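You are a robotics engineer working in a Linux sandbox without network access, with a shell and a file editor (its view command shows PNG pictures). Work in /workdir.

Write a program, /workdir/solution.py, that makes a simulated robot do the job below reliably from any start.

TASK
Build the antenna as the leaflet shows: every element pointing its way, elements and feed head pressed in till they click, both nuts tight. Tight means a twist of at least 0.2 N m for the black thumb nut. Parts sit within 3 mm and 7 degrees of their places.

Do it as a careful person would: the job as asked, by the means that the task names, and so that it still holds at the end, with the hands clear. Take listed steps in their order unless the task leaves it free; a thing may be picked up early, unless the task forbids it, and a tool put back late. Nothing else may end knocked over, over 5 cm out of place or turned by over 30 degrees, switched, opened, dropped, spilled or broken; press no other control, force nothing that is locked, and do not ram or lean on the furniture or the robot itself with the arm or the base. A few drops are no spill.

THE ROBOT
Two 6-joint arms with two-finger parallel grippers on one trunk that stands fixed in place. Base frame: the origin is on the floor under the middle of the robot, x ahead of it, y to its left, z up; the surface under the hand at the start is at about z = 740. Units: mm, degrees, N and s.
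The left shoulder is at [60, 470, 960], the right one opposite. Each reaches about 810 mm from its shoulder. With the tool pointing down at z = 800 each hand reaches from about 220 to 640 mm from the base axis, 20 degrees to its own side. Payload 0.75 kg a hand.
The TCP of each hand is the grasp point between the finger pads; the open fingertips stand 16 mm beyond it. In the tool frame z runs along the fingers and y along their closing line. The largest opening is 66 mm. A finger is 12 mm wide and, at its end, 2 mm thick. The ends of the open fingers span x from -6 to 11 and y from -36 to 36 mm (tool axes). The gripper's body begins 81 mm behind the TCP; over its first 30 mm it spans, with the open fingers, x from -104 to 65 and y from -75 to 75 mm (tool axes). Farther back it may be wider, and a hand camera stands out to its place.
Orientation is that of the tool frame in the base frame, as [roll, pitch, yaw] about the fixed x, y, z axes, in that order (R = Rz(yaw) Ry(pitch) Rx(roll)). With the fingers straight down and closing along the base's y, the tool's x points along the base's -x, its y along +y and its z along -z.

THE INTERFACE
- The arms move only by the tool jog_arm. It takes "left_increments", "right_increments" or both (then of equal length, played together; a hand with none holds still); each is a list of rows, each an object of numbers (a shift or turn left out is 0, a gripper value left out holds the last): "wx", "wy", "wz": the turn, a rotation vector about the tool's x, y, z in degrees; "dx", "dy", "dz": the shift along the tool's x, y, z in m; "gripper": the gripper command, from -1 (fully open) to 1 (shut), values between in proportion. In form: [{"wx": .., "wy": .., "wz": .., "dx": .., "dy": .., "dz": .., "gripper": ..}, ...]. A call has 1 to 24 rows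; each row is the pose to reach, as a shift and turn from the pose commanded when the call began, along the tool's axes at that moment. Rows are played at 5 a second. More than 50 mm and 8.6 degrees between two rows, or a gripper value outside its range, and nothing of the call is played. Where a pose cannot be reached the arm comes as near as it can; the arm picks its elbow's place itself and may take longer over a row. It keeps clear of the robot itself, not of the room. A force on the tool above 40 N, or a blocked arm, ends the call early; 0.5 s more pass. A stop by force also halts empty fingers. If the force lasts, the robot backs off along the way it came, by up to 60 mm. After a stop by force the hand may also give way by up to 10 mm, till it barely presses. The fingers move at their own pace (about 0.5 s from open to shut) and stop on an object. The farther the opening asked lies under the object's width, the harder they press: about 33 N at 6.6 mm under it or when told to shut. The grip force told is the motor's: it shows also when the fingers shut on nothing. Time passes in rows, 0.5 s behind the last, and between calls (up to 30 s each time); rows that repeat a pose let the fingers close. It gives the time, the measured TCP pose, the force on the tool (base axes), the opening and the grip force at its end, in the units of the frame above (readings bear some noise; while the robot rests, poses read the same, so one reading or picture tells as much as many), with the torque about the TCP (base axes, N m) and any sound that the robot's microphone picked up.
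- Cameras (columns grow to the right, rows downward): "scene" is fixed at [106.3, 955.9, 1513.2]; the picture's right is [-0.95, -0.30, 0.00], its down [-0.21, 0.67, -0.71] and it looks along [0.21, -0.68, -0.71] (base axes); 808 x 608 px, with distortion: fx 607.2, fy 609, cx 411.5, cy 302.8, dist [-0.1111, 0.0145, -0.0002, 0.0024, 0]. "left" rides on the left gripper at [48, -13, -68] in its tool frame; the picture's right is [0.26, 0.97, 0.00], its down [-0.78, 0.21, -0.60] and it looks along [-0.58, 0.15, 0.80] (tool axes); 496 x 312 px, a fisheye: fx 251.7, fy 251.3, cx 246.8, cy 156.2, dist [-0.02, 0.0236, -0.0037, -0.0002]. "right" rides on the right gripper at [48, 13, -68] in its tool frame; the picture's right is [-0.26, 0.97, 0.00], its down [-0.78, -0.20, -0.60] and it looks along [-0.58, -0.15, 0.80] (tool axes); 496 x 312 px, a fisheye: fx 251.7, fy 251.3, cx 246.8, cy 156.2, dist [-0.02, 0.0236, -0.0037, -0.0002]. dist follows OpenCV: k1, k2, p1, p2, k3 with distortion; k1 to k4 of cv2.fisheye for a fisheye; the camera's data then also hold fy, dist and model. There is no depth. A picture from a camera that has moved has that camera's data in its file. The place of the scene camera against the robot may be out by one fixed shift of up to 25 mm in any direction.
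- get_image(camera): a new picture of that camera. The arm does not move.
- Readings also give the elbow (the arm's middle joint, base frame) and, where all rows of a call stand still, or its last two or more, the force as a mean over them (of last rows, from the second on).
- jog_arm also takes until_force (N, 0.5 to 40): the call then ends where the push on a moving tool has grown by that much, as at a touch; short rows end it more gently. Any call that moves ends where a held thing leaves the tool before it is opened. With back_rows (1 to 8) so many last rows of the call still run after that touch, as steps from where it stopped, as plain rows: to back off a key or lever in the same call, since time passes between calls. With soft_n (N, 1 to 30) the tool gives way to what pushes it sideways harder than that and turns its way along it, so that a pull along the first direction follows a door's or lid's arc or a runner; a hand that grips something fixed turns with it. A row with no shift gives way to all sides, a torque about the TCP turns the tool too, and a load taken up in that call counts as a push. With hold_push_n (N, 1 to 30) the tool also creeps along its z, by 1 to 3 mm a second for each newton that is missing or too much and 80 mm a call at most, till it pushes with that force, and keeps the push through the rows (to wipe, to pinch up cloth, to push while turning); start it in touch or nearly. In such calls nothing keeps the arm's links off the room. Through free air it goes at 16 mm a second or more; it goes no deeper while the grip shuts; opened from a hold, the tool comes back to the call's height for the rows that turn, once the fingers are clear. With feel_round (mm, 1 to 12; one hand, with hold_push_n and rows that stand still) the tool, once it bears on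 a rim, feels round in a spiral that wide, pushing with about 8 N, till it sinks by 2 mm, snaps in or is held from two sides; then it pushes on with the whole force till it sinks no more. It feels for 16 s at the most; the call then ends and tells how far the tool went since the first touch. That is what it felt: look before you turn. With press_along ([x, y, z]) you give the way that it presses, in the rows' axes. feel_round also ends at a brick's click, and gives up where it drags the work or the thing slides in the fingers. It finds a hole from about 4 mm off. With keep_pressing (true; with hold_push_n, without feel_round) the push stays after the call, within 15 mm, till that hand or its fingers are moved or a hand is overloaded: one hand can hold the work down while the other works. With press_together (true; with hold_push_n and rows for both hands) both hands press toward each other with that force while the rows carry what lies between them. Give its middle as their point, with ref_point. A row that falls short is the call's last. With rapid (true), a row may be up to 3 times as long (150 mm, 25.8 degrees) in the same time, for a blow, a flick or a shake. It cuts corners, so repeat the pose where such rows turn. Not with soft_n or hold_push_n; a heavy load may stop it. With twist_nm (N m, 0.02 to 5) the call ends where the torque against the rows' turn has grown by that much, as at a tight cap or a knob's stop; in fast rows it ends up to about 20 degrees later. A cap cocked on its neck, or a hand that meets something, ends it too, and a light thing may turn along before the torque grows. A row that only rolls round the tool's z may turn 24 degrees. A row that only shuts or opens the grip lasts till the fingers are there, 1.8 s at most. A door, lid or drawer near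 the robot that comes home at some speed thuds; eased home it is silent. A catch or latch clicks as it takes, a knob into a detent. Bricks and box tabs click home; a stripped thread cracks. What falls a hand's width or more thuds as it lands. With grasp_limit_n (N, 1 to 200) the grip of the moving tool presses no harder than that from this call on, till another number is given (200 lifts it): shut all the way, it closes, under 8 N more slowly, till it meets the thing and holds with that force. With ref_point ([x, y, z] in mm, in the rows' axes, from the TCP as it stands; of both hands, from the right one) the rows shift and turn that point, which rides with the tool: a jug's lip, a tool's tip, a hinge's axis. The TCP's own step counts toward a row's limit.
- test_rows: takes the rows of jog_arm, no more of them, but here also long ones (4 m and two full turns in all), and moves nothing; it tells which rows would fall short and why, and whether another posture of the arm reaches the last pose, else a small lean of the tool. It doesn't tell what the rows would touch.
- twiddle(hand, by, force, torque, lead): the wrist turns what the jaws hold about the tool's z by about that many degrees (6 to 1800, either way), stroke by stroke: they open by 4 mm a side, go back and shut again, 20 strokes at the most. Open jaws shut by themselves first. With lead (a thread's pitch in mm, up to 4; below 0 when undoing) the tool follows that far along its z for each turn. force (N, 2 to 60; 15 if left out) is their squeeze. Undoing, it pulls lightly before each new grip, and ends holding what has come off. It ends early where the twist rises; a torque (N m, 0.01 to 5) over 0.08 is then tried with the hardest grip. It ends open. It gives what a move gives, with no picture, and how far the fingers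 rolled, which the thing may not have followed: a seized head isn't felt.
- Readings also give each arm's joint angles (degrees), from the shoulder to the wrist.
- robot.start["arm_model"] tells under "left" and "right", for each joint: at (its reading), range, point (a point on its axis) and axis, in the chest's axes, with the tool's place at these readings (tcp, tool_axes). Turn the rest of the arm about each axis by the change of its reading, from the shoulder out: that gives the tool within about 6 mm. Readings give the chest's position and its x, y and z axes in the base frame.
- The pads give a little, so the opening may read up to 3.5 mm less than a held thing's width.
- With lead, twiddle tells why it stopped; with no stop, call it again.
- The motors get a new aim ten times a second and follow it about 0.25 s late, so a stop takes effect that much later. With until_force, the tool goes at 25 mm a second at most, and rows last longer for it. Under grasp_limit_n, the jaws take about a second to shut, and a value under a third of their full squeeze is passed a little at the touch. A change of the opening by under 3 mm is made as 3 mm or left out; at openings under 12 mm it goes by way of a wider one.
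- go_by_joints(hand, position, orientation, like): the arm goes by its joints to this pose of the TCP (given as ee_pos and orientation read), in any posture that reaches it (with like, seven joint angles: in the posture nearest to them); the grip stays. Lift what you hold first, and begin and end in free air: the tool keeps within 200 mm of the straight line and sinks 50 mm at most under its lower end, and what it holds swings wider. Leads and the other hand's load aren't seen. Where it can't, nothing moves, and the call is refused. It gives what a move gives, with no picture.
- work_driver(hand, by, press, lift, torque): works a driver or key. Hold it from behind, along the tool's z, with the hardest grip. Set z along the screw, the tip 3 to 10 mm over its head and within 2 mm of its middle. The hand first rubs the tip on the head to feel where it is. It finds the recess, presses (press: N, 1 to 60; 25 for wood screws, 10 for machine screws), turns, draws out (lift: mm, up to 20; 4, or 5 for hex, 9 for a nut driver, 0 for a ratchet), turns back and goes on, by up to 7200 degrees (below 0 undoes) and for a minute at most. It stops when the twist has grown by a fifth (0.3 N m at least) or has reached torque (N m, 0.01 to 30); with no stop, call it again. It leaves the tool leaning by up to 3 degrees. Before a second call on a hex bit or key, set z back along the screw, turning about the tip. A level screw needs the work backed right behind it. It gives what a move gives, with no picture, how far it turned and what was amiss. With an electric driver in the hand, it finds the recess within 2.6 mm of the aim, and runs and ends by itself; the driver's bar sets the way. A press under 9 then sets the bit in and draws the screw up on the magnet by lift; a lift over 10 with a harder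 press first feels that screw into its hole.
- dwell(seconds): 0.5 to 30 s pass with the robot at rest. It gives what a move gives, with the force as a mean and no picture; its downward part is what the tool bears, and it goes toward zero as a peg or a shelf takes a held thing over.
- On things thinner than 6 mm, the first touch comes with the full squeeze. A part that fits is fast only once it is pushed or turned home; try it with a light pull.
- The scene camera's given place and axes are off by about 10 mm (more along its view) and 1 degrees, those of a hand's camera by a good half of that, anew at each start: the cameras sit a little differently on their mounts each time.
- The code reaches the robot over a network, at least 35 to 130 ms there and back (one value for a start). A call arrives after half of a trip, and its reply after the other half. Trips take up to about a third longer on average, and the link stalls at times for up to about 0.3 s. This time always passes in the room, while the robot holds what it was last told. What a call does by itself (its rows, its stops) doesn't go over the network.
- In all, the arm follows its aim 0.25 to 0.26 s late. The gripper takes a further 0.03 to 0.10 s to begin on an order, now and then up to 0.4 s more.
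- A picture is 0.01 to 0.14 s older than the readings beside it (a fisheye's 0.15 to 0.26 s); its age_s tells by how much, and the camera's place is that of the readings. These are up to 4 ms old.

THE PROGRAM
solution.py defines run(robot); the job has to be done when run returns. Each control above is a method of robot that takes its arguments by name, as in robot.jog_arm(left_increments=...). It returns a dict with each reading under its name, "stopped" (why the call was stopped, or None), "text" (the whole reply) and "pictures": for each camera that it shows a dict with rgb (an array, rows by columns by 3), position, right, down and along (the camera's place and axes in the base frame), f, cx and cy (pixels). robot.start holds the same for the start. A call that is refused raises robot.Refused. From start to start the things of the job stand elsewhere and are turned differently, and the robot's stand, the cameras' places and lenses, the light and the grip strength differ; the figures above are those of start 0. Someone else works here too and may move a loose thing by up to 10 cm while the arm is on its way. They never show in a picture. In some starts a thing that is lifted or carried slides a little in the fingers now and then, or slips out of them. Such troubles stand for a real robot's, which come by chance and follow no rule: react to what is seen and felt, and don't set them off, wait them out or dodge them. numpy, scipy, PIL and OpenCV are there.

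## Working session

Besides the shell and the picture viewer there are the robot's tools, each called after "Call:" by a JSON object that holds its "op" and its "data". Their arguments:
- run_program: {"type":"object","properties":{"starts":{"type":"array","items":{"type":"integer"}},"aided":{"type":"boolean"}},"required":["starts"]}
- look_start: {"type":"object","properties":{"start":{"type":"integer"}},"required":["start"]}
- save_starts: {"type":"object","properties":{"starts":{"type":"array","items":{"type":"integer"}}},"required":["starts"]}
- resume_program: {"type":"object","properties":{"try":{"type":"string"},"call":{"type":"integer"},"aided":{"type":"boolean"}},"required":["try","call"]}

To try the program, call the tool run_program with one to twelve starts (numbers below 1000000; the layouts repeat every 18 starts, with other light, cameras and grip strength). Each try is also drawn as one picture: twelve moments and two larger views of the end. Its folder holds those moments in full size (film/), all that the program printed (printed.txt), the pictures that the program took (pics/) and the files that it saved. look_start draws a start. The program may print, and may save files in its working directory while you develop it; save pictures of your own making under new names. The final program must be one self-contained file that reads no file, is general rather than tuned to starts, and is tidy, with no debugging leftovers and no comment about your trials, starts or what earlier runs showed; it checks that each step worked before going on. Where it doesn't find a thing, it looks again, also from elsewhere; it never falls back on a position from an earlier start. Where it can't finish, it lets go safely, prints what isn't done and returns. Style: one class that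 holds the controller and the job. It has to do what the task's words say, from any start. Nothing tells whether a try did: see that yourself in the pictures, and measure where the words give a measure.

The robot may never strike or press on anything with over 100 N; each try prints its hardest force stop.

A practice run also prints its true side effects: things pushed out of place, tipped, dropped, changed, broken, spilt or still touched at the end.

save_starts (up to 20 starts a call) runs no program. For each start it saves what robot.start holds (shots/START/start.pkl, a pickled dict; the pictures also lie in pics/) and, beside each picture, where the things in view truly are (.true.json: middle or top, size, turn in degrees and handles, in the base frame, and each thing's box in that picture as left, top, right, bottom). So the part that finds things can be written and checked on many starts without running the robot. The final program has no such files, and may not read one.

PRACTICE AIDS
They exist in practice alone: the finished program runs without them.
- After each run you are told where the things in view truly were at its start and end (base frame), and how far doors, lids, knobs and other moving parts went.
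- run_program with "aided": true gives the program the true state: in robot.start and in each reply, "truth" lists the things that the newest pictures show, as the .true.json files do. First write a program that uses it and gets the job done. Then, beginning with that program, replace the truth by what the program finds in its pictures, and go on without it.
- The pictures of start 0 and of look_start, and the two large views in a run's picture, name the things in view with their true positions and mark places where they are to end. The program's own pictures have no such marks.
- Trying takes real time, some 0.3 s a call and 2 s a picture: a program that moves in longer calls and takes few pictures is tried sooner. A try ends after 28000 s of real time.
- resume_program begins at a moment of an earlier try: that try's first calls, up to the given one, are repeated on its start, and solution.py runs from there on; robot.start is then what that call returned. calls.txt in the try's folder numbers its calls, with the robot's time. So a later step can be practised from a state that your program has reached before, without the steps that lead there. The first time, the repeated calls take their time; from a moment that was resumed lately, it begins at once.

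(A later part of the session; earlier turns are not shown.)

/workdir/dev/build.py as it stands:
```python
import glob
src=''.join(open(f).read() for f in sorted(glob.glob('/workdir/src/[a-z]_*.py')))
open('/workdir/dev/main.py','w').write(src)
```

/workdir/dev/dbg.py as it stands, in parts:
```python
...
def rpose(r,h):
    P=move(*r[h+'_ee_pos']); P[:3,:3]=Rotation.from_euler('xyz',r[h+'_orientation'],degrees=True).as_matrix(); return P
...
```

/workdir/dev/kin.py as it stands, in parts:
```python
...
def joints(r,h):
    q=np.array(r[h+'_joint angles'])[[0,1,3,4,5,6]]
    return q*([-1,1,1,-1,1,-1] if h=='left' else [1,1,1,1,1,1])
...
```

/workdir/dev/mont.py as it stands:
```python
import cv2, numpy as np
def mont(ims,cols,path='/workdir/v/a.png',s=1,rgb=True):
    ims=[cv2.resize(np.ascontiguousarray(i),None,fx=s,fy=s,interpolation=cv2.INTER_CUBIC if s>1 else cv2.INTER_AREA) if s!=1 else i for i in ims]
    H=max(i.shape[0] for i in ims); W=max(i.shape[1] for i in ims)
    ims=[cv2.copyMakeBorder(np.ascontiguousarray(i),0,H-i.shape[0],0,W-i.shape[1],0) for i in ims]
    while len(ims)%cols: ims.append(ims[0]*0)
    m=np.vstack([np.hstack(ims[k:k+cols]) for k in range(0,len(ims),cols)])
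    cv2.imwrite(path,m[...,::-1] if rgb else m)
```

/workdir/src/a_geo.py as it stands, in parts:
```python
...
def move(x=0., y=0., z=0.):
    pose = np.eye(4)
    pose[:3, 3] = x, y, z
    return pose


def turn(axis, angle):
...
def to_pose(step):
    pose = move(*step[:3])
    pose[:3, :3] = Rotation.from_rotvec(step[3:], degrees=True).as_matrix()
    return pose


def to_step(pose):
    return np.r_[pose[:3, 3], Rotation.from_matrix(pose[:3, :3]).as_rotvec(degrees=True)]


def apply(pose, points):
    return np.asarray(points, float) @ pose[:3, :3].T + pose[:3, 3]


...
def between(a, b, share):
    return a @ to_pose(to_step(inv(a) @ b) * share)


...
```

```bash
cd /workdir/src; cat > e_kin.py <<'E'

# ---------------------------------------------------------------- the arms

TABLE = 740.
DOWN = np.diag([-1., 1., -1., 1.])
TIP = move(3.4, 0, 16)                      # the grip frame, midway between the fingertips, in the tool frame
UPPER_ARM, FOREARM, HAND, BEND = 305.853, 300., 199.744, 11.227
LOWEST = np.array([-170, -95, 23, -165, 14, -170])
HIGHEST = np.array([170, 66, 170, 165, 121, 170])
SAG = np.array([0, .65, 0, 0, 0, 0])        # how far each joint rests from its aim, friction aside
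OPEN = 66.


def links(side, joints):
    """The frames of the six joints (each turns about its own z or y) and of the tool."""
    frames = [move(60, 470 * side, 960) @ turn('z', joints[0])]
    frames.append(frames[-1] @ turn('y', joints[1] + BEND))
    frames.append(frames[-1] @ move(z=UPPER_ARM) @ turn('y', joints[2] - BEND))
    frames.append(frames[-1] @ move(z=FOREARM) @ turn('z', joints[3]))
    frames.append(frames[-1] @ turn('y', joints[4]))
    frames.append(frames[-1] @ turn('z', joints[5]))
    return frames + [frames[-1] @ move(z=HAND)]


def solve_joints(side, tool):
    """The joint angles for a pose of the tool, elbow up; out of reach, those of the stretched arm."""
    x, y, z = tool[:3, 3] - HAND * tool[:3, 2] - (60, 470 * side, 960)
    cosine = (x * x + y * y + z * z - UPPER_ARM ** 2 - FOREARM ** 2) / (2 * UPPER_ARM * FOREARM)
    elbow = np.arccos(max(-1., min(1., cosine)))
    shoulder = np.arctan2(np.hypot(x, y), z) - np.arctan2(FOREARM * np.sin(elbow), UPPER_ARM + FOREARM * np.cos(elbow))
    waist, shoulder, elbow = np.degrees([np.arctan2(y, x), shoulder, elbow])
    rest = turn('y', -shoulder - elbow) @ turn('z', -waist) @ tool
    wrist = np.arctan2([rest[1, 2], np.hypot(rest[0, 2], rest[1, 2]), rest[2, 1]], [rest[0, 2], rest[2, 2], -rest[2, 0]])
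    return np.array([waist, shoulder - BEND, elbow + BEND, *np.degrees(wrist)])


def gravity_torques(side, joints):
    """Rough torques (N m) that the arm's own weight puts on its joints."""
    frames = links(side, joints)
    masses = [(1, .8, apply(frames[1], [0, 0, 230])), (2, .7, apply(frames[2], [0, 0, 200])),
              (5, .7, apply(frames[5], [-20, 0, 100]))]
    torques = np.zeros(6)
    for joint, (frame, axis) in enumerate(zip(frames, (2, 1, 1, 2, 1, 2))):
        for link, mass, centre in masses:
            if link >= joint:
                lever = centre - frame[:3, 3]
                torques[joint] += .00981 * mass * (lever[0] * frame[1, axis] - lever[1] * frame[0, axis])
    return torques

E
cat > /workdir/dev/collect.py <<'E'
import os,sys; sys.path.insert(0,'/workdir/dev')
from dbg import *
class C:
    def __init__(s,robot):
        s.robot=robot; s.log=[]; s.arms=[Record(name=n,side=k,half=np.array([.17,1.1,.42,.1,.25,.27]),slack=np.zeros(6)) for n,k in(('left',1),('right',-1))]
        s.read(robot.start)
    def say(s,*a): print(*a,file=open('notes.txt','a'))
    def read(s,r):
        s.r=r
        for a in s.arms: a.joints=solve_joints(a.side,rpose(r,a.name))
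    def follow(s,a,path,hold=1,g=None):
        aim=a.joints-SAG-a.slack; start=aim; q=a.joints; aims=[]; way=np.zeros(6)
        for t in path:
            m=abs(t-q)>.05; way=np.where(m,np.sign(t-q),way); aim=np.where(m,t-SAG+way*a.half,aim); q=np.where(m,t,q); aims.append(aim)
        A=links(a.side,start)[-1]; poses=[]; last=A; pa=start
        for c in aims:
            P=links(a.side,c)[-1]; d=to_step(inv(last)@P); n=int(max(norm(d[:3])/42,norm(d[3:])/7.6))+1
            poses+=[links(a.side,pa+(c-pa)*k/n)[-1] for k in range(1,n+1)]; last=P; pa=c
        poses+=[last]*hold; before=a.joints
        for k in range(0,len(poses),24):
            rows=[dict(zip(('dx','dy','dz','wx','wy','wz'),(to_step(inv(A)@P)*[.001,.001,.001,1,1,1]).tolist()),**({} if g is None else dict(gripper=g))) for P in poses[k:k+24]]
            s.read(s.robot.jog_arm(**{a.name+'_increments':rows})); A=poses[k:k+24][-1]
            if s.r['stopped']: s.say('STOP',s.r['stopped'])
        rev=(way*a.slack>.5*a.half)&(abs(path[-1]-before)<8)&(abs(path[-1]-before).max()<15)
        a.half=np.where(rev,np.clip(a.half-.15*(a.joints-path[-1])*way,.05,1.6),a.half)
        a.slack=np.clip(a.joints-SAG-aim,-a.half,a.half)
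        s.log.append(dict(kind='move',h=a.name,t=path[-1],q=a.joints,before=before,aim=aim,way=way,half=a.half))
    def jmove(s,a,P,g=None):
        b=solve_joints(a.side,P); q=a.joints; F=[links(a.side,q+(b-q)*t)[-1] for t in np.linspace(0,1,11)]
        D=np.array([to_step(inv(x)@y) for x,y in zip(F,F[1:])]); n=int(10*max(norm(D[:,:3],axis=1).max()/36,norm(D[:,3:],axis=1).max()/6.5))+1
        s.follow(a,[q+(b-q)*k/n for k in range(1,n+1)],hold=2,g=g)
    def line(s,a,P,hold=1):
        A=links(a.side,a.joints)[-1]; d=to_step(inv(A)@P); n=int(max(norm(d[:3])/10,norm(d[3:])/3))+1
        s.follow(a,[solve_joints(a.side,between(A,P,k/n)) for k in range(1,n+1)],hold)
    def shot(s,a,tag):
        p=s.robot.get_image(camera=a.name)['pictures'][a.name]
        s.log.append(dict(kind='shot',cam=a.name,pic=p,r={k:v for k,v in s.r.items() if k not in('pictures','text')},tag=tag,slack=a.slack))
def ok(a,P):
    q=solve_joints(a.side,P); return (q>LOWEST).all() and (q<HIGHEST).all() and q[2]>28
def tool(x,y,z,yaw,pitch,roll=0): return move(x,y,z)@turn('z',yaw)@turn('y',-pitch)@turn('x',roll)@DOWN
def run(robot):
    c=C(robot); L,R=c.arms; rng=np.random.default_rng(1)
    try:
        c.jmove(R,tool(270,-430,1000,0,0),-1)
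        V={L:0} if 0 else None
        left=[(330,130,980,0,0,0),(420,230,920,0,0,0),(540,240,960,170,-30,0),(420,330,930,-70,5,0),(400,90,930,60,10,-10),(420,180,900,10,0,25),(370,200,900,-20,35,0),
              (250,330,1000,0,0,0),(260,620,1000,0,0,0),(400,680,1000,0,0,0),(540,640,1000,0,10,0),(570,400,1000,0,10,0),(420,480,1000,0,0,0),(330,560,1000,160,0,0),(400,560,1000,75,0,0)]
        right=[(330,-30,980,0,0,0),(400,80,920,0,0,15),(530,20,960,-150,-30,0),(420,-10,930,70,10,0),(400,140,930,-60,-20,25),(400,0,900,-10,0,-10),(380,80,900,20,35,0),
              (250,-20,1000,0,0,0),(260,-270,1000,0,0,0),(400,-300,1000,0,0,0),(550,-280,1000,0,10,0),(560,-60,1000,20,20,0),(330,-200,1000,-160,0,0),(400,-180,1000,-75,0,0)]
        for a,views in((L,left),(R,right)):
            for k,v in enumerate(views):
                P=tool(*v)
                if not ok(a,P): c.say('unreach',a.name,v,solve_joints(a.side,P)); continue
                c.jmove(a,P); c.shot(a,'boom' if k<7 else 'survey')
                if k in(1,5):
                    for i in range(3):
                        N=P@to_pose(rng.normal(0,[2,2,2 if i<2 else 15,1,1,1])); e=[]
                        for it in range(3):
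                            c.line(a,N); d=to_step(inv(N)@links(a.side,a.joints)[-1]); e.append((round(norm(d[:3]),1).item(),round(norm(d[3:]),1).item()))
                        c.say(e,a.half)
            c.jmove(a,tool(270,430*a.side,1000,0,0))
    finally: pickle.dump(c.log,open('log.pkl','wb'))
E
cd /workdir; python3 dev/build.py; cat > solution.py <<'E'
import sys; sys.path.insert(0,'/workdir/dev')
from collect import run
E
cd dev; python3 - <<'E'
from collect import *
import re
src=open('collect.py').read()
left=eval(re.search(r'left=(\[.*?\])',src,re.S).group(1)); right=eval(re.search(r'right=(\[.*?\])',src,re.S).group(1))
for side,V in((1,left),(-1,right)):
    prev=None
    for v in V:
        P=tool(*v);q=solve_joints(side,P); assert ok(Record(side=side),P)==False or np.allclose(links(side,q)[-1],P,atol=1e-6)
        zmin=min(links(side,prev+(q-prev)*t)[-1][2,3] for t in np.linspace(0,1,11)) if prev is not None else 0
        print(side,v,q.round(),ok(Record(side=side),P),round(zmin)); prev=q
E
```

```text
1 (330, 130, 980, 0, 0, 0) [-52.  16.  84.   0.  80. -52.] True 0
1 (420, 230, 920, 0, 0, 0) [-34.  19.  92.   0.  69. -34.] True 920
1 (540, 240, 960, 170, -30, 0) [-29.  18.  90.  14.  44. 153.] True 920
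1 (420, 330, 930, -70, 5, 0) [-19.   8. 106.  -4.  63.  53.] True 930
1 (400, 90, 930, 60, 10, -10) [ -53.   29.   74.   14.   72. -116.] True 930
1 (420, 180, 900, 10, 0, 25) [-45.  40.  64.  14.  97. -56.] True 900
1 (370, 200, 900, -20, 35, 0) [-49.   3. 127.  42.  24. -64.] True 899
1 (250, 330, 1000, 0, 0, 0) [-36. -22. 124.   0.  78. -36.] True 900
1 (260, 620, 1000, 0, 0, 0) [ 37. -19. 121.   0.  78.  37.] True 1000
1 (400, 680, 1000, 0, 0, 0) [32.  9. 91.  0. 81. 32.] True 1000
1 (540, 640, 1000, 0, 10, 0) [21. 24. 68. -4. 78. 21.] True 1000
1 (570, 400, 1000, 0, 10, 0) [-8. 25. 67.  1. 78. -9.] True 1000
1 (420, 480, 1000, 0, 0, 0) [  2.   1. 100.   0.  79.   2.] True 1000
1 (330, 560, 1000, 160, 0, 0) [  18.  -13.  115.    0.   77. -142.] True 1000
1 (400, 560, 1000, 75, 0, 0) [ 15.  -0. 102.   0.  78. -60.] True 1000
-1 (330, -30, 980, 0, 0, 0) [58. 34. 56.  0. 91. 58.] True 0
-1 (400, 80, 920, 0, 0, 15) [56. 65. 11.  8. 92. 57.] False 916
-1 (530, 20, 960, -150, -30, 0) [  49.   62.   11.  -10.   78. -161.] False 916
-1 (420, -10, 930, 70, 10, 0) [ 51.  44.  47.   3.  79. -20.] True 930
-1 (400, 140, 930, -60, -20, 25) [ 60.  66.  11.   3.  72. 124.] False 928
-1 (400, 0, 900, -10, 0, -10) [ 56.  66.  11.  -4. 112.  64.] False 894
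-1 (380, 80, 900, 20, 35, 0) [ 67.  47.  55. -30.  57.  59.] True 890
-1 (250, -20, 1000, 0, 0, 0) [67. 27. 63.  0. 90. 67.] True 900
-1 (260, -270, 1000, 0, 0, 0) [ 45. -13. 116.   0.  77.  45.] True 1000
-1 (400, -300, 1000, 0, 0, 0) [27.  5. 95.  0. 80. 27.] True 1000
-1 (550, -280, 1000, 0, 10, 0) [23. 28. 62. -4. 81. 23.] True 1000
-1 (560, -60, 1000, 20, 20, 0) [42. 57. 11. -7. 93. 20.] False 993
-1 (330, -200, 1000, -160, 0, 0) [  45.    5.   95.    0.   80. -155.] True 993
-1 (400, -180, 1000, -75, 0, 0) [ 40.  18.  78.   0.  85. 115.] True 1000
```

```bash
cd /workdir/dev; python3 - <<'E'
s=open('collect.py').read()
s=s.replace("(400,80,920,0,0,15),(530,20,960,-150,-30,0),(420,-10,930,70,10,0),(400,140,930,-60,-20,25),(400,0,900,-10,0,-10),(380,80,900,20,35,0)","(400,40,920,0,10,20),(480,0,960,170,-25,-15),(420,-10,930,70,10,0),(430,100,930,100,25,-20),(410,-20,900,-30,-5,20),(380,80,900,20,35,0)").replace("(560,-60,1000,20,20,0)","(540,-110,1000,20,20,0)")
open('collect.py','w').write(s)
from collect import *
import re
src=open('collect.py').read()
right=eval(re.search(r'right=(\[.*?\])',src,re.S).group(1))
for side,V in((-1,right),):
    prev=None
    for v in V:
        P=tool(*v);q=solve_joints(side,P)
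        zmin=min(links(side,prev+(q-prev)*t)[-1][2,3] for t in np.linspace(0,1,11)) if prev is not None else 0
        print(side,v,q.round(),ok(Record(side=side),P),round(zmin)); prev=q
E
```

```text
-1 (330, -30, 980, 0, 0, 0) [58. 34. 56.  0. 91. 58.] True 0
-1 (400, 40, 920, 0, 10, 20) [55. 41. 57.  4. 60. 52.] True 920
-1 (480, 0, 960, 170, -25, -15) [  53.   42.   49.  -16.   64. -117.] True 920
-1 (420, -10, 930, 70, 10, 0) [ 51.  44.  47.   3.  79. -20.] True 930
-1 (430, 100, 930, 100, 25, -20) [ 57.  53.  36.   2.  60. -39.] True 927
-1 (410, -20, 900, -30, -5, 20) [49. 34. 73. 10. 55. 76.] True 900
-1 (380, 80, 900, 20, 35, 0) [ 67.  47.  55. -30.  57.  59.] True 891
-1 (250, -20, 1000, 0, 0, 0) [67. 27. 63.  0. 90. 67.] True 900
-1 (260, -270, 1000, 0, 0, 0) [ 45. -13. 116.   0.  77.  45.] True 1000
-1 (400, -300, 1000, 0, 0, 0) [27.  5. 95.  0. 80. 27.] True 1000
-1 (550, -280, 1000, 0, 10, 0) [23. 28. 62. -4. 81. 23.] True 1000
-1 (540, -110, 1000, 20, 20, 0) [39. 40. 44. -7. 78. 19.] True 1000
-1 (330, -200, 1000, -160, 0, 0) [  45.    5.   95.    0.   80. -155.] True 1000
-1 (400, -180, 1000, -75, 0, 0) [ 40.  18.  78.   0.  85. 115.] True 1000
```

Call:
{"op": "run_program", "data": {"starts": [0,1,2,3,4,5,6,7,8]}}

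```text
start 0: the program ran to its end; ended at 163 s after 102 calls; force stops 0; side effects: none; picture: runs/007_start0/film.png
truly, at the start (base frame, mm): upper boom middle [268.0, 174.0, 758.0], turned -90.0 degrees; red antenna element middle [568.0, 428.0, 747.0], turned 74.0 degrees; red antenna element middle [595.0, -278.0, 747.0], turned -4.0 degrees; orange antenna element middle [579.0, 236.0, 747.0], turned 180.0 degrees; orange antenna element middle [404.0, -77.0, 761.0], turned 89.0 degrees; yellow antenna element middle [206.0, 367.0, 747.0], turned -98.0 degrees; yellow antenna element middle [494.0, 118.0, 752.0], turned -75.0 degrees; green antenna element middle [369.0, 593.0, 747.0], turned -87.0 degrees; green antenna element middle [431.0, -7.0, 747.0], turned -158.0 degrees; blue antenna element middle [543.0, 315.0, 747.0], turned 141.0 degrees; blue antenna element middle [315.0, -173.0, 747.0], turned -91.0 degrees; purple antenna element middle [248.0, 598.0, 748.0], turned -170.0 degrees; purple antenna element middle [589.0, 21.0, 748.0], turned -87.0 degrees; brass spacer middle [258.0, 646.0, 750.0], turned -179.0 degrees; white spacer middle [352.0, 327.0, 750.0], turned 5.0 degrees; black thumb nut middle [260.0, -161.0, 756.0], turned 130.0 degrees
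truly, at the end (base frame, mm): upper boom middle [268.0, 174.0, 758.0], turned -90.0 degrees; red antenna element middle [568.0, 428.0, 747.0], turned 74.0 degrees; red antenna element middle [595.0, -278.0, 747.0], turned -4.0 degrees; orange antenna element middle [579.0, 236.0, 747.0], turned 180.0 degrees; orange antenna element middle [404.0, -77.0, 761.0], turned 89.0 degrees; yellow antenna element middle [206.0, 367.0, 747.0], turned -98.0 degrees; yellow antenna element middle [494.0, 118.0, 752.0], turned -75.0 degrees; green antenna element middle [369.0, 593.0, 747.0], turned -87.0 degrees; green antenna element middle [431.0, -7.0, 747.0], turned -158.0 degrees; blue antenna element middle [543.0, 315.0, 747.0], turned 141.0 degrees; blue antenna element middle [315.0, -173.0, 747.0], turned -91.0 degrees; purple antenna element middle [248.0, 598.0, 748.0], turned -170.0 degrees; purple antenna element middle [589.0, 21.0, 748.0], turned -87.0 degrees; brass spacer middle [258.0, 646.0, 750.0], turned -179.0 degrees; white spacer middle [352.0, 327.0, 750.0], turned 5.0 degrees; black thumb nut middle [260.0, -161.0, 756.0], turned 130.0 degrees

start 1: the program ran to its end; ended at 154 s after 102 calls; force stops 0; side effects: none; picture: runs/007_start1/film.png
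truly, at the start (base frame, mm): upper boom middle [253.0, 264.0, 758.0], turned -94.0 degrees; red antenna element middle [391.0, 365.0, 747.0], turned 81.0 degrees; red antenna element middle [580.0, 53.0, 747.0], turned 6.0 degrees; orange antenna element middle [545.0, 524.0, 747.0], turned 91.0 degrees; orange antenna element middle [514.0, 143.0, 747.0], turned 86.0 degrees; yellow antenna element middle [410.0, 787.0, 747.0], turned 161.0 degrees; yellow antenna element middle [611.0, -137.0, 747.0], turned -28.0 degrees; green antenna element middle [353.0, 501.0, 747.0], turned 13.0 degrees; green antenna element middle [343.0, 64.0, 747.0], turned 154.0 degrees; blue antenna element middle [705.0, 652.0, 747.0], turned 109.0 degrees; blue antenna element middle [275.0, -145.0, 747.0], turned -9.0 degrees; purple antenna element middle [604.0, 679.0, 748.0], turned -140.0 degrees; purple antenna element middle [587.0, 163.0, 748.0], turned -160.0 degrees; brass spacer middle [590.0, 421.0, 750.0], turned -57.0 degrees; white spacer middle [570.0, 342.0, 750.0], turned 159.0 degrees; black thumb nut middle [440.0, 87.0, 748.0], turned -77.0 degrees
truly, at the end (base frame, mm): upper boom middle [253.0, 264.0, 758.0], turned -94.0 degrees; red antenna element middle [391.0, 365.0, 747.0], turned 81.0 degrees; red antenna element middle [580.0, 53.0, 747.0], turned 6.0 degrees; orange antenna element middle [545.0, 524.0, 747.0], turned 91.0 degrees; orange antenna element middle [514.0, 143.0, 747.0], turned 86.0 degrees; yellow antenna element middle [410.0, 787.0, 747.0], turned 161.0 degrees; yellow antenna element middle [611.0, -137.0, 747.0], turned -28.0 degrees; green antenna element middle [353.0, 501.0, 747.0], turned 13.0 degrees; green antenna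 element middle [343.0, 64.0, 747.0], turned 154.0 degrees; blue antenna element middle [705.0, 652.0, 747.0], turned 109.0 degrees; blue antenna element middle [275.0, -145.0, 747.0], turned -9.0 degrees; purple antenna element middle [604.0, 679.0, 748.0], turned -140.0 degrees; purple antenna element middle [587.0, 163.0, 748.0], turned -160.0 degrees; brass spacer middle [590.0, 421.0, 750.0], turned -57.0 degrees; white spacer middle [570.0, 342.0, 750.0], turned 159.0 degrees; black thumb nut middle [440.0, 87.0, 748.0], turned -77.0 degrees

start 2: the program ran to its end; ended at 153 s after 102 calls; force stops 0; side effects: none; picture: runs/007_start2/film.png
truly, at the start (base frame, mm): upper boom middle [426.0, 198.0, 758.0], turned 177.0 degrees; red antenna element middle [668.0, 585.0, 747.0], turned 72.0 degrees; red antenna element middle [311.0, -206.0, 747.0], turned -179.0 degrees; orange antenna element middle [397.0, 458.0, 761.0], turned 90.0 degrees; orange antenna element middle [331.0, -19.0, 761.0], turned 83.0 degrees; yellow antenna element middle [472.0, 348.0, 752.0], turned 86.0 degrees; yellow antenna element middle [569.0, 76.0, 747.0], turned -155.0 degrees; green antenna element middle [389.0, 684.0, 747.0], turned 67.0 degrees; green antenna element middle [328.0, -303.0, 747.0], turned -12.0 degrees; blue antenna element middle [594.0, 281.0, 747.0], turned -99.0 degrees; blue antenna element middle [580.0, -35.0, 747.0], turned -128.0 degrees; purple antenna element middle [602.0, 408.0, 748.0], turned -56.0 degrees; purple antenna element middle [648.0, -148.0, 748.0], turned -24.0 degrees; brass spacer middle [384.0, 513.0, 750.0], turned 78.0 degrees; white spacer middle [283.0, 338.0, 750.0], turned -104.0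 degrees; black thumb nut middle [576.0, -236.0, 748.0], turned 167.0 degrees
truly, at the end (base frame, mm): upper boom middle [426.0, 198.0, 758.0], turned 177.0 degrees; red antenna element middle [668.0, 585.0, 747.0], turned 72.0 degrees; red antenna element middle [311.0, -206.0, 747.0], turned -179.0 degrees; orange antenna element middle [397.0, 458.0, 761.0], turned 90.0 degrees; orange antenna element middle [331.0, -19.0, 761.0], turned 83.0 degrees; yellow antenna element middle [472.0, 348.0, 752.0], turned 86.0 degrees; yellow antenna element middle [569.0, 76.0, 747.0], turned -155.0 degrees; green antenna element middle [389.0, 684.0, 747.0], turned 67.0 degrees; green antenna element middle [328.0, -303.0, 747.0], turned -12.0 degrees; blue antenna element middle [594.0, 281.0, 747.0], turned -99.0 degrees; purple antenna element middle [602.0, 408.0, 748.0], turned -56.0 degrees; brass spacer middle [384.0, 513.0, 750.0], turned 78.0 degrees; white spacer middle [283.0, 338.0, 750.0], turned -104.0 degrees; black thumb nut middle [576.0, -236.0, 748.0], turned 167.0 degrees; black thumb nut middle [323.0, -76.0, 748.0], turned 162.0 degrees; feed head middle [361.0, 342.0, 751.0], turned 77.0 degrees

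start 3: the program ran to its end; ended at 154 s after 102 calls; force stops 0; side effects: none; picture: runs/007_start3/film.png
truly, at the start (base frame, mm): upper boom middle [296.0, 211.0, 750.0], turned 90.0 degrees; red antenna element middle [511.0, 422.0, 747.0], turned -18.0 degrees; red antenna element middle [585.0, -113.0, 747.0], turned -13.0 degrees; orange antenna element middle [388.0, 221.0, 751.0], turned 108.0 degrees; orange antenna element middle [318.0, -284.0, 747.0], turned -78.0 degrees; yellow antenna element middle [575.0, 238.0, 747.0], turned -55.0 degrees; yellow antenna element middle [547.0, 29.0, 747.0], turned 156.0 degrees; green antenna element middle [282.0, 645.0, 747.0], turned 171.0 degrees; green antenna element middle [637.0, -243.0, 747.0], turned 168.0 degrees; blue antenna element middle [567.0, 576.0, 747.0], turned -100.0 degrees; blue antenna element middle [269.0, -24.0, 753.0], turned 103.0 degrees; purple antenna element middle [333.0, 468.0, 761.0], turned -119.0 degrees; purple antenna element middle [336.0, -151.0, 748.0], turned -163.0 degrees; brass spacer middle [327.0, 229.0, 750.0], turned -158.0 degrees; white spacer middle [643.0, 504.0, 750.0], turned 16.0 degrees; black thumb nut middle [227.0, 32.0, 748.0], turned -136.0 degrees
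truly, at the end (base frame, mm): upper boom middle [296.0, 211.0, 750.0], turned 90.0 degrees; red antenna element middle [511.0, 422.0, 747.0], turned -18.0 degrees; red antenna element middle [585.0, -113.0, 747.0], turned -13.0 degrees; orange antenna element middle [388.0, 221.0, 751.0], turned 108.0 degrees; orange antenna element middle [318.0, -284.0, 747.0], turned -78.0 degrees; yellow antenna element middle [575.0, 238.0, 747.0], turned -55.0 degrees; yellow antenna element middle [547.0, 29.0, 747.0], turned 156.0 degrees; green antenna element middle [282.0, 645.0, 747.0], turned 171.0 degrees; green antenna element middle [637.0, -243.0, 747.0], turned 168.0 degrees; blue antenna element middle [567.0, 576.0, 747.0], turned -100.0 degrees; blue antenna element middle [269.0, -24.0, 753.0], turned 103.0 degrees; purple antenna element middle [333.0, 468.0, 761.0], turned -119.0 degrees; purple antenna element middle [336.0, -151.0, 748.0], turned -163.0 degrees; brass spacer middle [327.0, 229.0, 750.0], turned -158.0 degrees; white spacer middle [643.0, 504.0, 750.0], turned 16.0 degrees; black thumb nut middle [227.0, 32.0, 748.0], turned -136.0 degrees

start 4: the program ran to its end; ended at 159 s after 102 calls; force stops 0; side effects: none; picture: runs/007_start4/film.png
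truly, at the start (base frame, mm): upper boom middle [249.0, 164.0, 758.0], turned -88.0 degrees; red antenna element middle [432.0, 412.0, 747.0], turned -177.0 degrees; red antenna element middle [468.0, -253.0, 747.0], turned 164.0 degrees; orange antenna element middle [653.0, 560.0, 747.0], turned -106.0 degrees; orange antenna element middle [569.0, -106.0, 747.0], turned -24.0 degrees; yellow antenna element middle [589.0, 279.0, 747.0], turned 49.0 degrees; yellow antenna element middle [513.0, -175.0, 761.0], turned -90.0 degrees; green antenna element middle [551.0, 510.0, 747.0], turned -70.0 degrees; green antenna element middle [577.0, 80.0, 747.0], turned 50.0 degrees; blue antenna element middle [334.0, 548.0, 747.0], turned -67.0 degrees; blue antenna element middle [393.0, -5.0, 747.0], turned 72.0 degrees; purple antenna element middle [413.0, 659.0, 748.0], turned -153.0 degrees; purple antenna element middle [327.0, -178.0, 748.0], turned 76.0 degrees; brass spacer middle [200.0, 458.0, 750.0], turned -90.0 degrees; white spacer middle [351.0, 219.0, 750.0], turned 168.0 degrees; black thumb nut middle [296.0, -23.0, 748.0], turned -79.0 degrees
truly, at the end (base frame, mm): upper boom middle [249.0, 164.0, 758.0], turned -88.0 degrees; red antenna element middle [432.0, 412.0, 747.0], turned -177.0 degrees; red antenna element middle [468.0, -253.0, 747.0], turned 164.0 degrees; orange antenna element middle [653.0, 560.0, 747.0], turned -106.0 degrees; orange antenna element middle [569.0, -106.0, 747.0], turned -24.0 degrees; yellow antenna element middle [589.0, 279.0, 747.0], turned 49.0 degrees; yellow antenna element middle [513.0, -175.0, 761.0], turned -90.0 degrees; green antenna element middle [551.0, 510.0, 747.0], turned -70.0 degrees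; green antenna element middle [577.0, 80.0, 747.0], turned 50.0 degrees; blue antenna element middle [334.0, 548.0, 747.0], turned -67.0 degrees; blue antenna element middle [393.0, -5.0, 747.0], turned 72.0 degrees; purple antenna element middle [413.0, 659.0, 748.0], turned -153.0 degrees; purple antenna element middle [327.0, -178.0, 748.0], turned 76.0 degrees; brass spacer middle [200.0, 458.0, 750.0], turned -90.0 degrees; white spacer middle [351.0, 219.0, 750.0], turned 168.0 degrees; black thumb nut middle [296.0, -23.0, 748.0], turned -79.0 degrees

start 5: the program ran to its end; ended at 163 s after 102 calls; force stops 0; side effects: none; picture: runs/007_start5/film.png
truly, at the start (base frame, mm): upper boom middle [230.0, 169.0, 758.0], turned -84.0 degrees; red antenna element middle [601.0, 573.0, 747.0], turned 120.0 degrees; red antenna element middle [570.0, -71.0, 747.0], turned 21.0 degrees; orange antenna element middle [570.0, 448.0, 747.0], turned -4.0 degrees; orange antenna element middle [367.0, -75.0, 761.0], turned 90.0 degrees; yellow antenna element middle [559.0, 366.0, 747.0], turned -160.0 degrees; yellow antenna element middle [452.0, -1.0, 747.0], turned 160.0 degrees; green antenna element middle [325.0, 499.0, 747.0], turned -84.0 degrees; green antenna element middle [497.0, -275.0, 747.0], turned -71.0 degrees; blue antenna element middle [366.0, 184.0, 747.0], turned 17.0 degrees; blue antenna element middle [393.0, -296.0, 747.0], turned -122.0 degrees; purple antenna element middle [320.0, 373.0, 748.0], turned -4.0 degrees; purple antenna element middle [644.0, -202.0, 748.0], turned -13.0 degrees; brass spacer middle [377.0, 536.0, 750.0], turned 89.0 degrees; white spacer middle [291.0, 247.0, 750.0], turned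 -79.0 degrees; black thumb nut middle [202.0, -134.0, 748.0], turned -94.0 degrees
truly, at the end (base frame, mm): upper boom middle [230.0, 169.0, 758.0], turned -84.0 degrees; red antenna element middle [601.0, 573.0, 747.0], turned 120.0 degrees; red antenna element middle [570.0, -71.0, 747.0], turned 21.0 degrees; orange antenna element middle [570.0, 448.0, 747.0], turned -4.0 degrees; orange antenna element middle [367.0, -75.0, 761.0], turned 90.0 degrees; yellow antenna element middle [559.0, 366.0, 747.0], turned -160.0 degrees; yellow antenna element middle [452.0, -1.0, 747.0], turned 160.0 degrees; green antenna element middle [325.0, 499.0, 747.0], turned -84.0 degrees; green antenna element middle [497.0, -275.0, 747.0], turned -71.0 degrees; blue antenna element middle [366.0, 184.0, 747.0], turned 17.0 degrees; blue antenna element middle [393.0, -296.0, 747.0], turned -122.0 degrees; purple antenna element middle [320.0, 373.0, 748.0], turned -4.0 degrees; purple antenna element middle [644.0, -202.0, 748.0], turned -13.0 degrees; brass spacer middle [377.0, 536.0, 750.0], turned 89.0 degrees; white spacer middle [291.0, 247.0, 750.0], turned -79.0 degrees; black thumb nut middle [202.0, -134.0, 748.0], turned -94.0 degrees

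start 6: the program ran to its end; ended at 162 s after 102 calls; force stops 0; side effects: none; picture: runs/007_start6/film.png
truly, at the start (base frame, mm): upper boom middle [239.0, 223.0, 758.0], turned -86.0 degrees; red antenna element middle [363.0, 594.0, 747.0], turned 86.0 degrees; red antenna element middle [622.0, -69.0, 760.0], turned -90.0 degrees; orange antenna element middle [397.0, 205.0, 747.0], turned 92.0 degrees; orange antenna element middle [581.0, 185.0, 747.0], turned -59.0 degrees; yellow antenna element middle [562.0, 372.0, 747.0], turned 40.0 degrees; yellow antenna element middle [341.0, -144.0, 751.0], turned -78.0 degrees; green antenna element middle [335.0, 233.0, 747.0], turned -111.0 degrees; green antenna element middle [407.0, 81.0, 752.0], turned 133.0 degrees; blue antenna element middle [593.0, 492.0, 747.0], turned -95.0 degrees; blue antenna element middle [482.0, 101.0, 752.0], turned 0.0 degrees; purple antenna element middle [276.0, 620.0, 748.0], turned 97.0 degrees; purple antenna element middle [590.0, 30.0, 748.0], turned -113.0 degrees; brass spacer middle [324.0, 381.0, 750.0], turned 89.0 degrees; white spacer middle [306.0, 446.0, 750.0], turned 37.0 degrees; black thumb nut middle [423.0, -97.0, 748.0], turned -23.0 degrees
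truly, at the end (base frame, mm): upper boom middle [239.0, 223.0, 758.0], turned -86.0 degrees; red antenna element middle [363.0, 594.0, 747.0], turned 86.0 degrees; red antenna element middle [622.0, -69.0, 760.0], turned -90.0 degrees; orange antenna element middle [397.0, 205.0, 747.0], turned 92.0 degrees; orange antenna element middle [581.0, 185.0, 747.0], turned -59.0 degrees; yellow antenna element middle [562.0, 372.0, 747.0], turned 40.0 degrees; yellow antenna element middle [341.0, -144.0, 751.0], turned -78.0 degrees; green antenna element middle [335.0, 233.0, 747.0], turned -111.0 degrees; green antenna element middle [407.0, 81.0, 752.0], turned 133.0 degrees; blue antenna element middle [593.0, 492.0, 747.0], turned -95.0 degrees; purple antenna element middle [276.0, 620.0, 748.0], turned 97.0 degrees; purple antenna element middle [590.0, 30.0, 748.0], turned -113.0 degrees; brass spacer middle [324.0, 381.0, 750.0], turned 89.0 degrees; white spacer middle [306.0, 446.0, 750.0], turned 37.0 degrees; black thumb nut middle [423.0, -97.0, 748.0], turned -23.0 degrees; black thumb nut middle [327.0, -260.0, 748.0], turned -46.0 degrees

start 7: the program ran to its end; ended at 156 s after 102 calls; force stops 0; side effects: none; picture: runs/007_start7/film.png
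truly, at the start (base frame, mm): upper boom middle [230.0, 69.0, 758.0], turned -90.0 degrees; red antenna element middle [536.0, 475.0, 760.0], turned -90.0 degrees; red antenna element middle [520.0, -77.0, 747.0], turned -177.0 degrees; orange antenna element middle [336.0, 251.0, 747.0], turned -48.0 degrees; orange antenna element middle [573.0, 129.0, 747.0], turned 99.0 degrees; yellow antenna element middle [513.0, 425.0, 761.0], turned -90.0 degrees; yellow antenna element middle [356.0, -107.0, 747.0], turned -180.0 degrees; green antenna element middle [546.0, 287.0, 747.0], turned 93.0 degrees; green antenna element middle [478.0, -250.0, 762.0], turned -88.0 degrees; blue antenna element middle [462.0, 564.0, 747.0], turned -14.0 degrees; blue antenna element middle [557.0, -200.0, 747.0], turned -175.0 degrees; purple antenna element middle [362.0, 553.0, 748.0], turned 53.0 degrees; purple antenna element middle [576.0, -141.0, 748.0], turned 3.0 degrees; brass spacer middle [230.0, 415.0, 750.0], turned -76.0 degrees; white spacer middle [327.0, 414.0, 758.0], turned 115.0 degrees; black thumb nut middle [370.0, 68.0, 748.0], turned -106.0 degrees
truly, at the end (base frame, mm): upper boom middle [230.0, 69.0, 758.0], turned -90.0 degrees; red antenna element middle [536.0, 475.0, 760.0], turned -90.0 degrees; red antenna element middle [520.0, -77.0, 747.0], turned -177.0 degrees; orange antenna element middle [336.0, 251.0, 747.0], turned -48.0 degrees; orange antenna element middle [573.0, 129.0, 747.0], turned 99.0 degrees; yellow antenna element middle [513.0, 425.0, 761.0], turned -90.0 degrees; yellow antenna element middle [356.0, -107.0, 747.0], turned -180.0 degrees; green antenna element middle [546.0, 287.0, 747.0], turned 93.0 degrees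; blue antenna element middle [462.0, 564.0, 747.0], turned -14.0 degrees; blue antenna element middle [557.0, -200.0, 747.0], turned -175.0 degrees; purple antenna element middle [362.0, 553.0, 748.0], turned 53.0 degrees; purple antenna element middle [576.0, -141.0, 748.0], turned 3.0 degrees; brass spacer middle [230.0, 415.0, 750.0], turned -76.0 degrees; white spacer middle [327.0, 414.0, 758.0], turned 115.0 degrees; black thumb nut middle [370.0, 68.0, 748.0], turned -106.0 degrees; black thumb nut middle [336.0, -282.0, 748.0], turned -159.0 degrees

start 8: the program ran to its end; ended at 152 s after 102 calls; force stops 0; side effects: none; picture: runs/007_start8/film.png
truly, at the start (base frame, mm): upper boom middle [300.0, 120.0, 758.0], turned -90.0 degrees; red antenna element middle [431.0, 576.0, 747.0], turned -6.0 degrees; red antenna element middle [586.0, -125.0, 760.0], turned -90.0 degrees; orange antenna element middle [382.0, 127.0, 747.0], turned -88.0 degrees; orange antenna element middle [381.0, -311.0, 747.0], turned -95.0 degrees; yellow antenna element middle [385.0, 245.0, 747.0], turned -124.0 degrees; yellow antenna element middle [521.0, -310.0, 747.0], turned -46.0 degrees; green antenna element middle [570.0, 626.0, 747.0], turned 48.0 degrees; green antenna element middle [609.0, 144.0, 747.0], turned 46.0 degrees; blue antenna element middle [407.0, 436.0, 747.0], turned 57.0 degrees; blue antenna element middle [551.0, 19.0, 752.0], turned 44.0 degrees; purple antenna element middle [608.0, 250.0, 748.0], turned 133.0 degrees; purple antenna element middle [657.0, -263.0, 748.0], turned 52.0 degrees; brass spacer middle [344.0, 342.0, 750.0], turned -19.0 degrees; white spacer middle [446.0, 75.0, 750.0], turned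 130.0 degrees; black thumb nut middle [638.0, -72.0, 748.0], turned -29.0 degrees
truly, at the end (base frame, mm): upper boom middle [300.0, 120.0, 758.0], turned -90.0 degrees; red antenna element middle [431.0, 576.0, 747.0], turned -6.0 degrees; red antenna element middle [586.0, -125.0, 760.0], turned -90.0 degrees; orange antenna element middle [382.0, 127.0, 747.0], turned -88.0 degrees; orange antenna element middle [381.0, -311.0, 747.0], turned -95.0 degrees; yellow antenna element middle [385.0, 245.0, 747.0], turned -124.0 degrees; yellow antenna element middle [521.0, -310.0, 747.0], turned -46.0 degrees; green antenna element middle [570.0, 626.0, 747.0], turned 48.0 degrees; green antenna element middle [609.0, 144.0, 747.0], turned 46.0 degrees; blue antenna element middle [407.0, 436.0, 747.0], turned 57.0 degrees; blue antenna element middle [551.0, 19.0, 752.0], turned 44.0 degrees; purple antenna element middle [608.0, 250.0, 748.0], turned 133.0 degrees; purple antenna element middle [657.0, -263.0, 748.0], turned 52.0 degrees; brass spacer middle [344.0, 342.0, 750.0], turned -19.0 degrees; white spacer middle [446.0, 75.0, 750.0], turned 130.0 degrees; black thumb nut middle [638.0, -72.0, 748.0], turned -29.0 degrees
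```

```bash
cd /workdir; ls runs; cat runs/007_start0/notes.txt runs/007_start3/notes.txt; du -sh runs; df -h . | tail -1
```

```text
002_start0
003_start0
003_start1
004_start0
004_start7
005_start0
005_start1
005_start4
005_start9
006_start0
006_start1
006_start9
007_start0
007_start1
007_start2
007_start3
007_start4
007_start5
007_start6
007_start7
007_start8
[(4.5, 0.5), (2.7, 0.6), (0.4, 0.4)] [0.17 1.17 0.44 0.1  0.25 0.27]
[(2.4, 0.3), (0.6, 0.5), (2.2, 0.2)] [0.14 1.15 0.43 0.1  0.25 0.27]
[(2.3, 0.1), (1.8, 0.2), (0.6, 0.3)] [0.14 1.15 0.43 0.1  0.25 0.28]
[(2.2, 0.4), (1.8, 0.3), (0.8, 0.4)] [0.14 1.23 0.3  0.1  0.2  0.28]
[(2.2, 0.3), (0.7, 0.3), (0.3, 0.2)] [0.12 1.25 0.32 0.1  0.2  0.28]
[(1.4, 0.5), (1.1, 0.3), (0.8, 0.3)] [0.13 1.3  0.32 0.1  0.2  0.22]
[(21.5, 2.0), (5.0, 0.5), (5.1, 0.5)] [0.18 1.1  0.46 0.13 0.27 0.27]
[(1.7, 0.3), (0.3, 0.2), (0.9, 0.2)] [0.18 1.09 0.45 0.13 0.27 0.27]
[(1.2, 0.3), (6.2, 0.4), (2.4, 0.4)] [0.18 1.08 0.29 0.13 0.27 0.27]
[(0.5, 0.4), (0.5, 0.4), (1.2, 0.2)] [0.17 1.1  0.29 0.16 0.22 0.27]
[(0.8, 0.5), (0.9, 0.5), (1.0, 0.2)] [0.17 1.13 0.31 0.16 0.22 0.27]
[(1.0, 0.4), (3.4, 0.4), (2.7, 0.3)] [0.17 1.14 0.31 0.16 0.22 0.25]
[(2.6, 0.1), (1.9, 0.2), (1.0, 0.2)] [0.17 1.1  0.48 0.1  0.25 0.27]
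[(1.4, 0.3), (0.8, 0.1), (0.7, 0.5)] [0.18 1.12 0.48 0.09 0.24 0.29]
[(1.4, 0.2), (1.4, 0.3), (2.5, 0.5)] [0.18 1.15 0.42 0.11 0.24 0.29]
[(2.3, 0.1), (1.6, 0.0), (1.9, 0.3)] [0.18 1.2  0.42 0.11 0.24 0.29]
[(1.4, 0.3), (2.1, 0.3), (1.1, 0.2)] [0.15 1.2  0.37 0.11 0.24 0.29]
[(2.3, 0.4), (2.1, 0.5), (1.9, 0.3)] [0.15 1.21 0.37 0.11 0.24 0.29]
[(21.5, 1.9), (0.5, 0.4), (0.9, 0.4)] [0.2  1.12 0.42 0.17 0.25 0.27]
[(3.2, 0.4), (1.2, 0.2), (1.8, 0.2)] [0.2  1.12 0.42 0.17 0.29 0.27]
[(1.2, 0.5), (2.9, 0.5), (1.2, 0.3)] [0.2  1.18 0.35 0.16 0.29 0.22]
[(2.1, 0.4), (0.4, 0.2), (0.9, 0.3)] [0.2  1.2  0.35 0.16 0.26 0.22]
[(0.9, 0.3), (3.3, 0.7), (1.0, 0.2)] [0.2  1.26 0.35 0.16 0.3  0.22]
[(1.7, 0.1), (2.0, 0.1), (1.8, 0.2)] [0.17 1.25 0.35 0.14 0.31 0.17]
423M	runs
/dev/vda        252G  1.9G   80G   3% /
```

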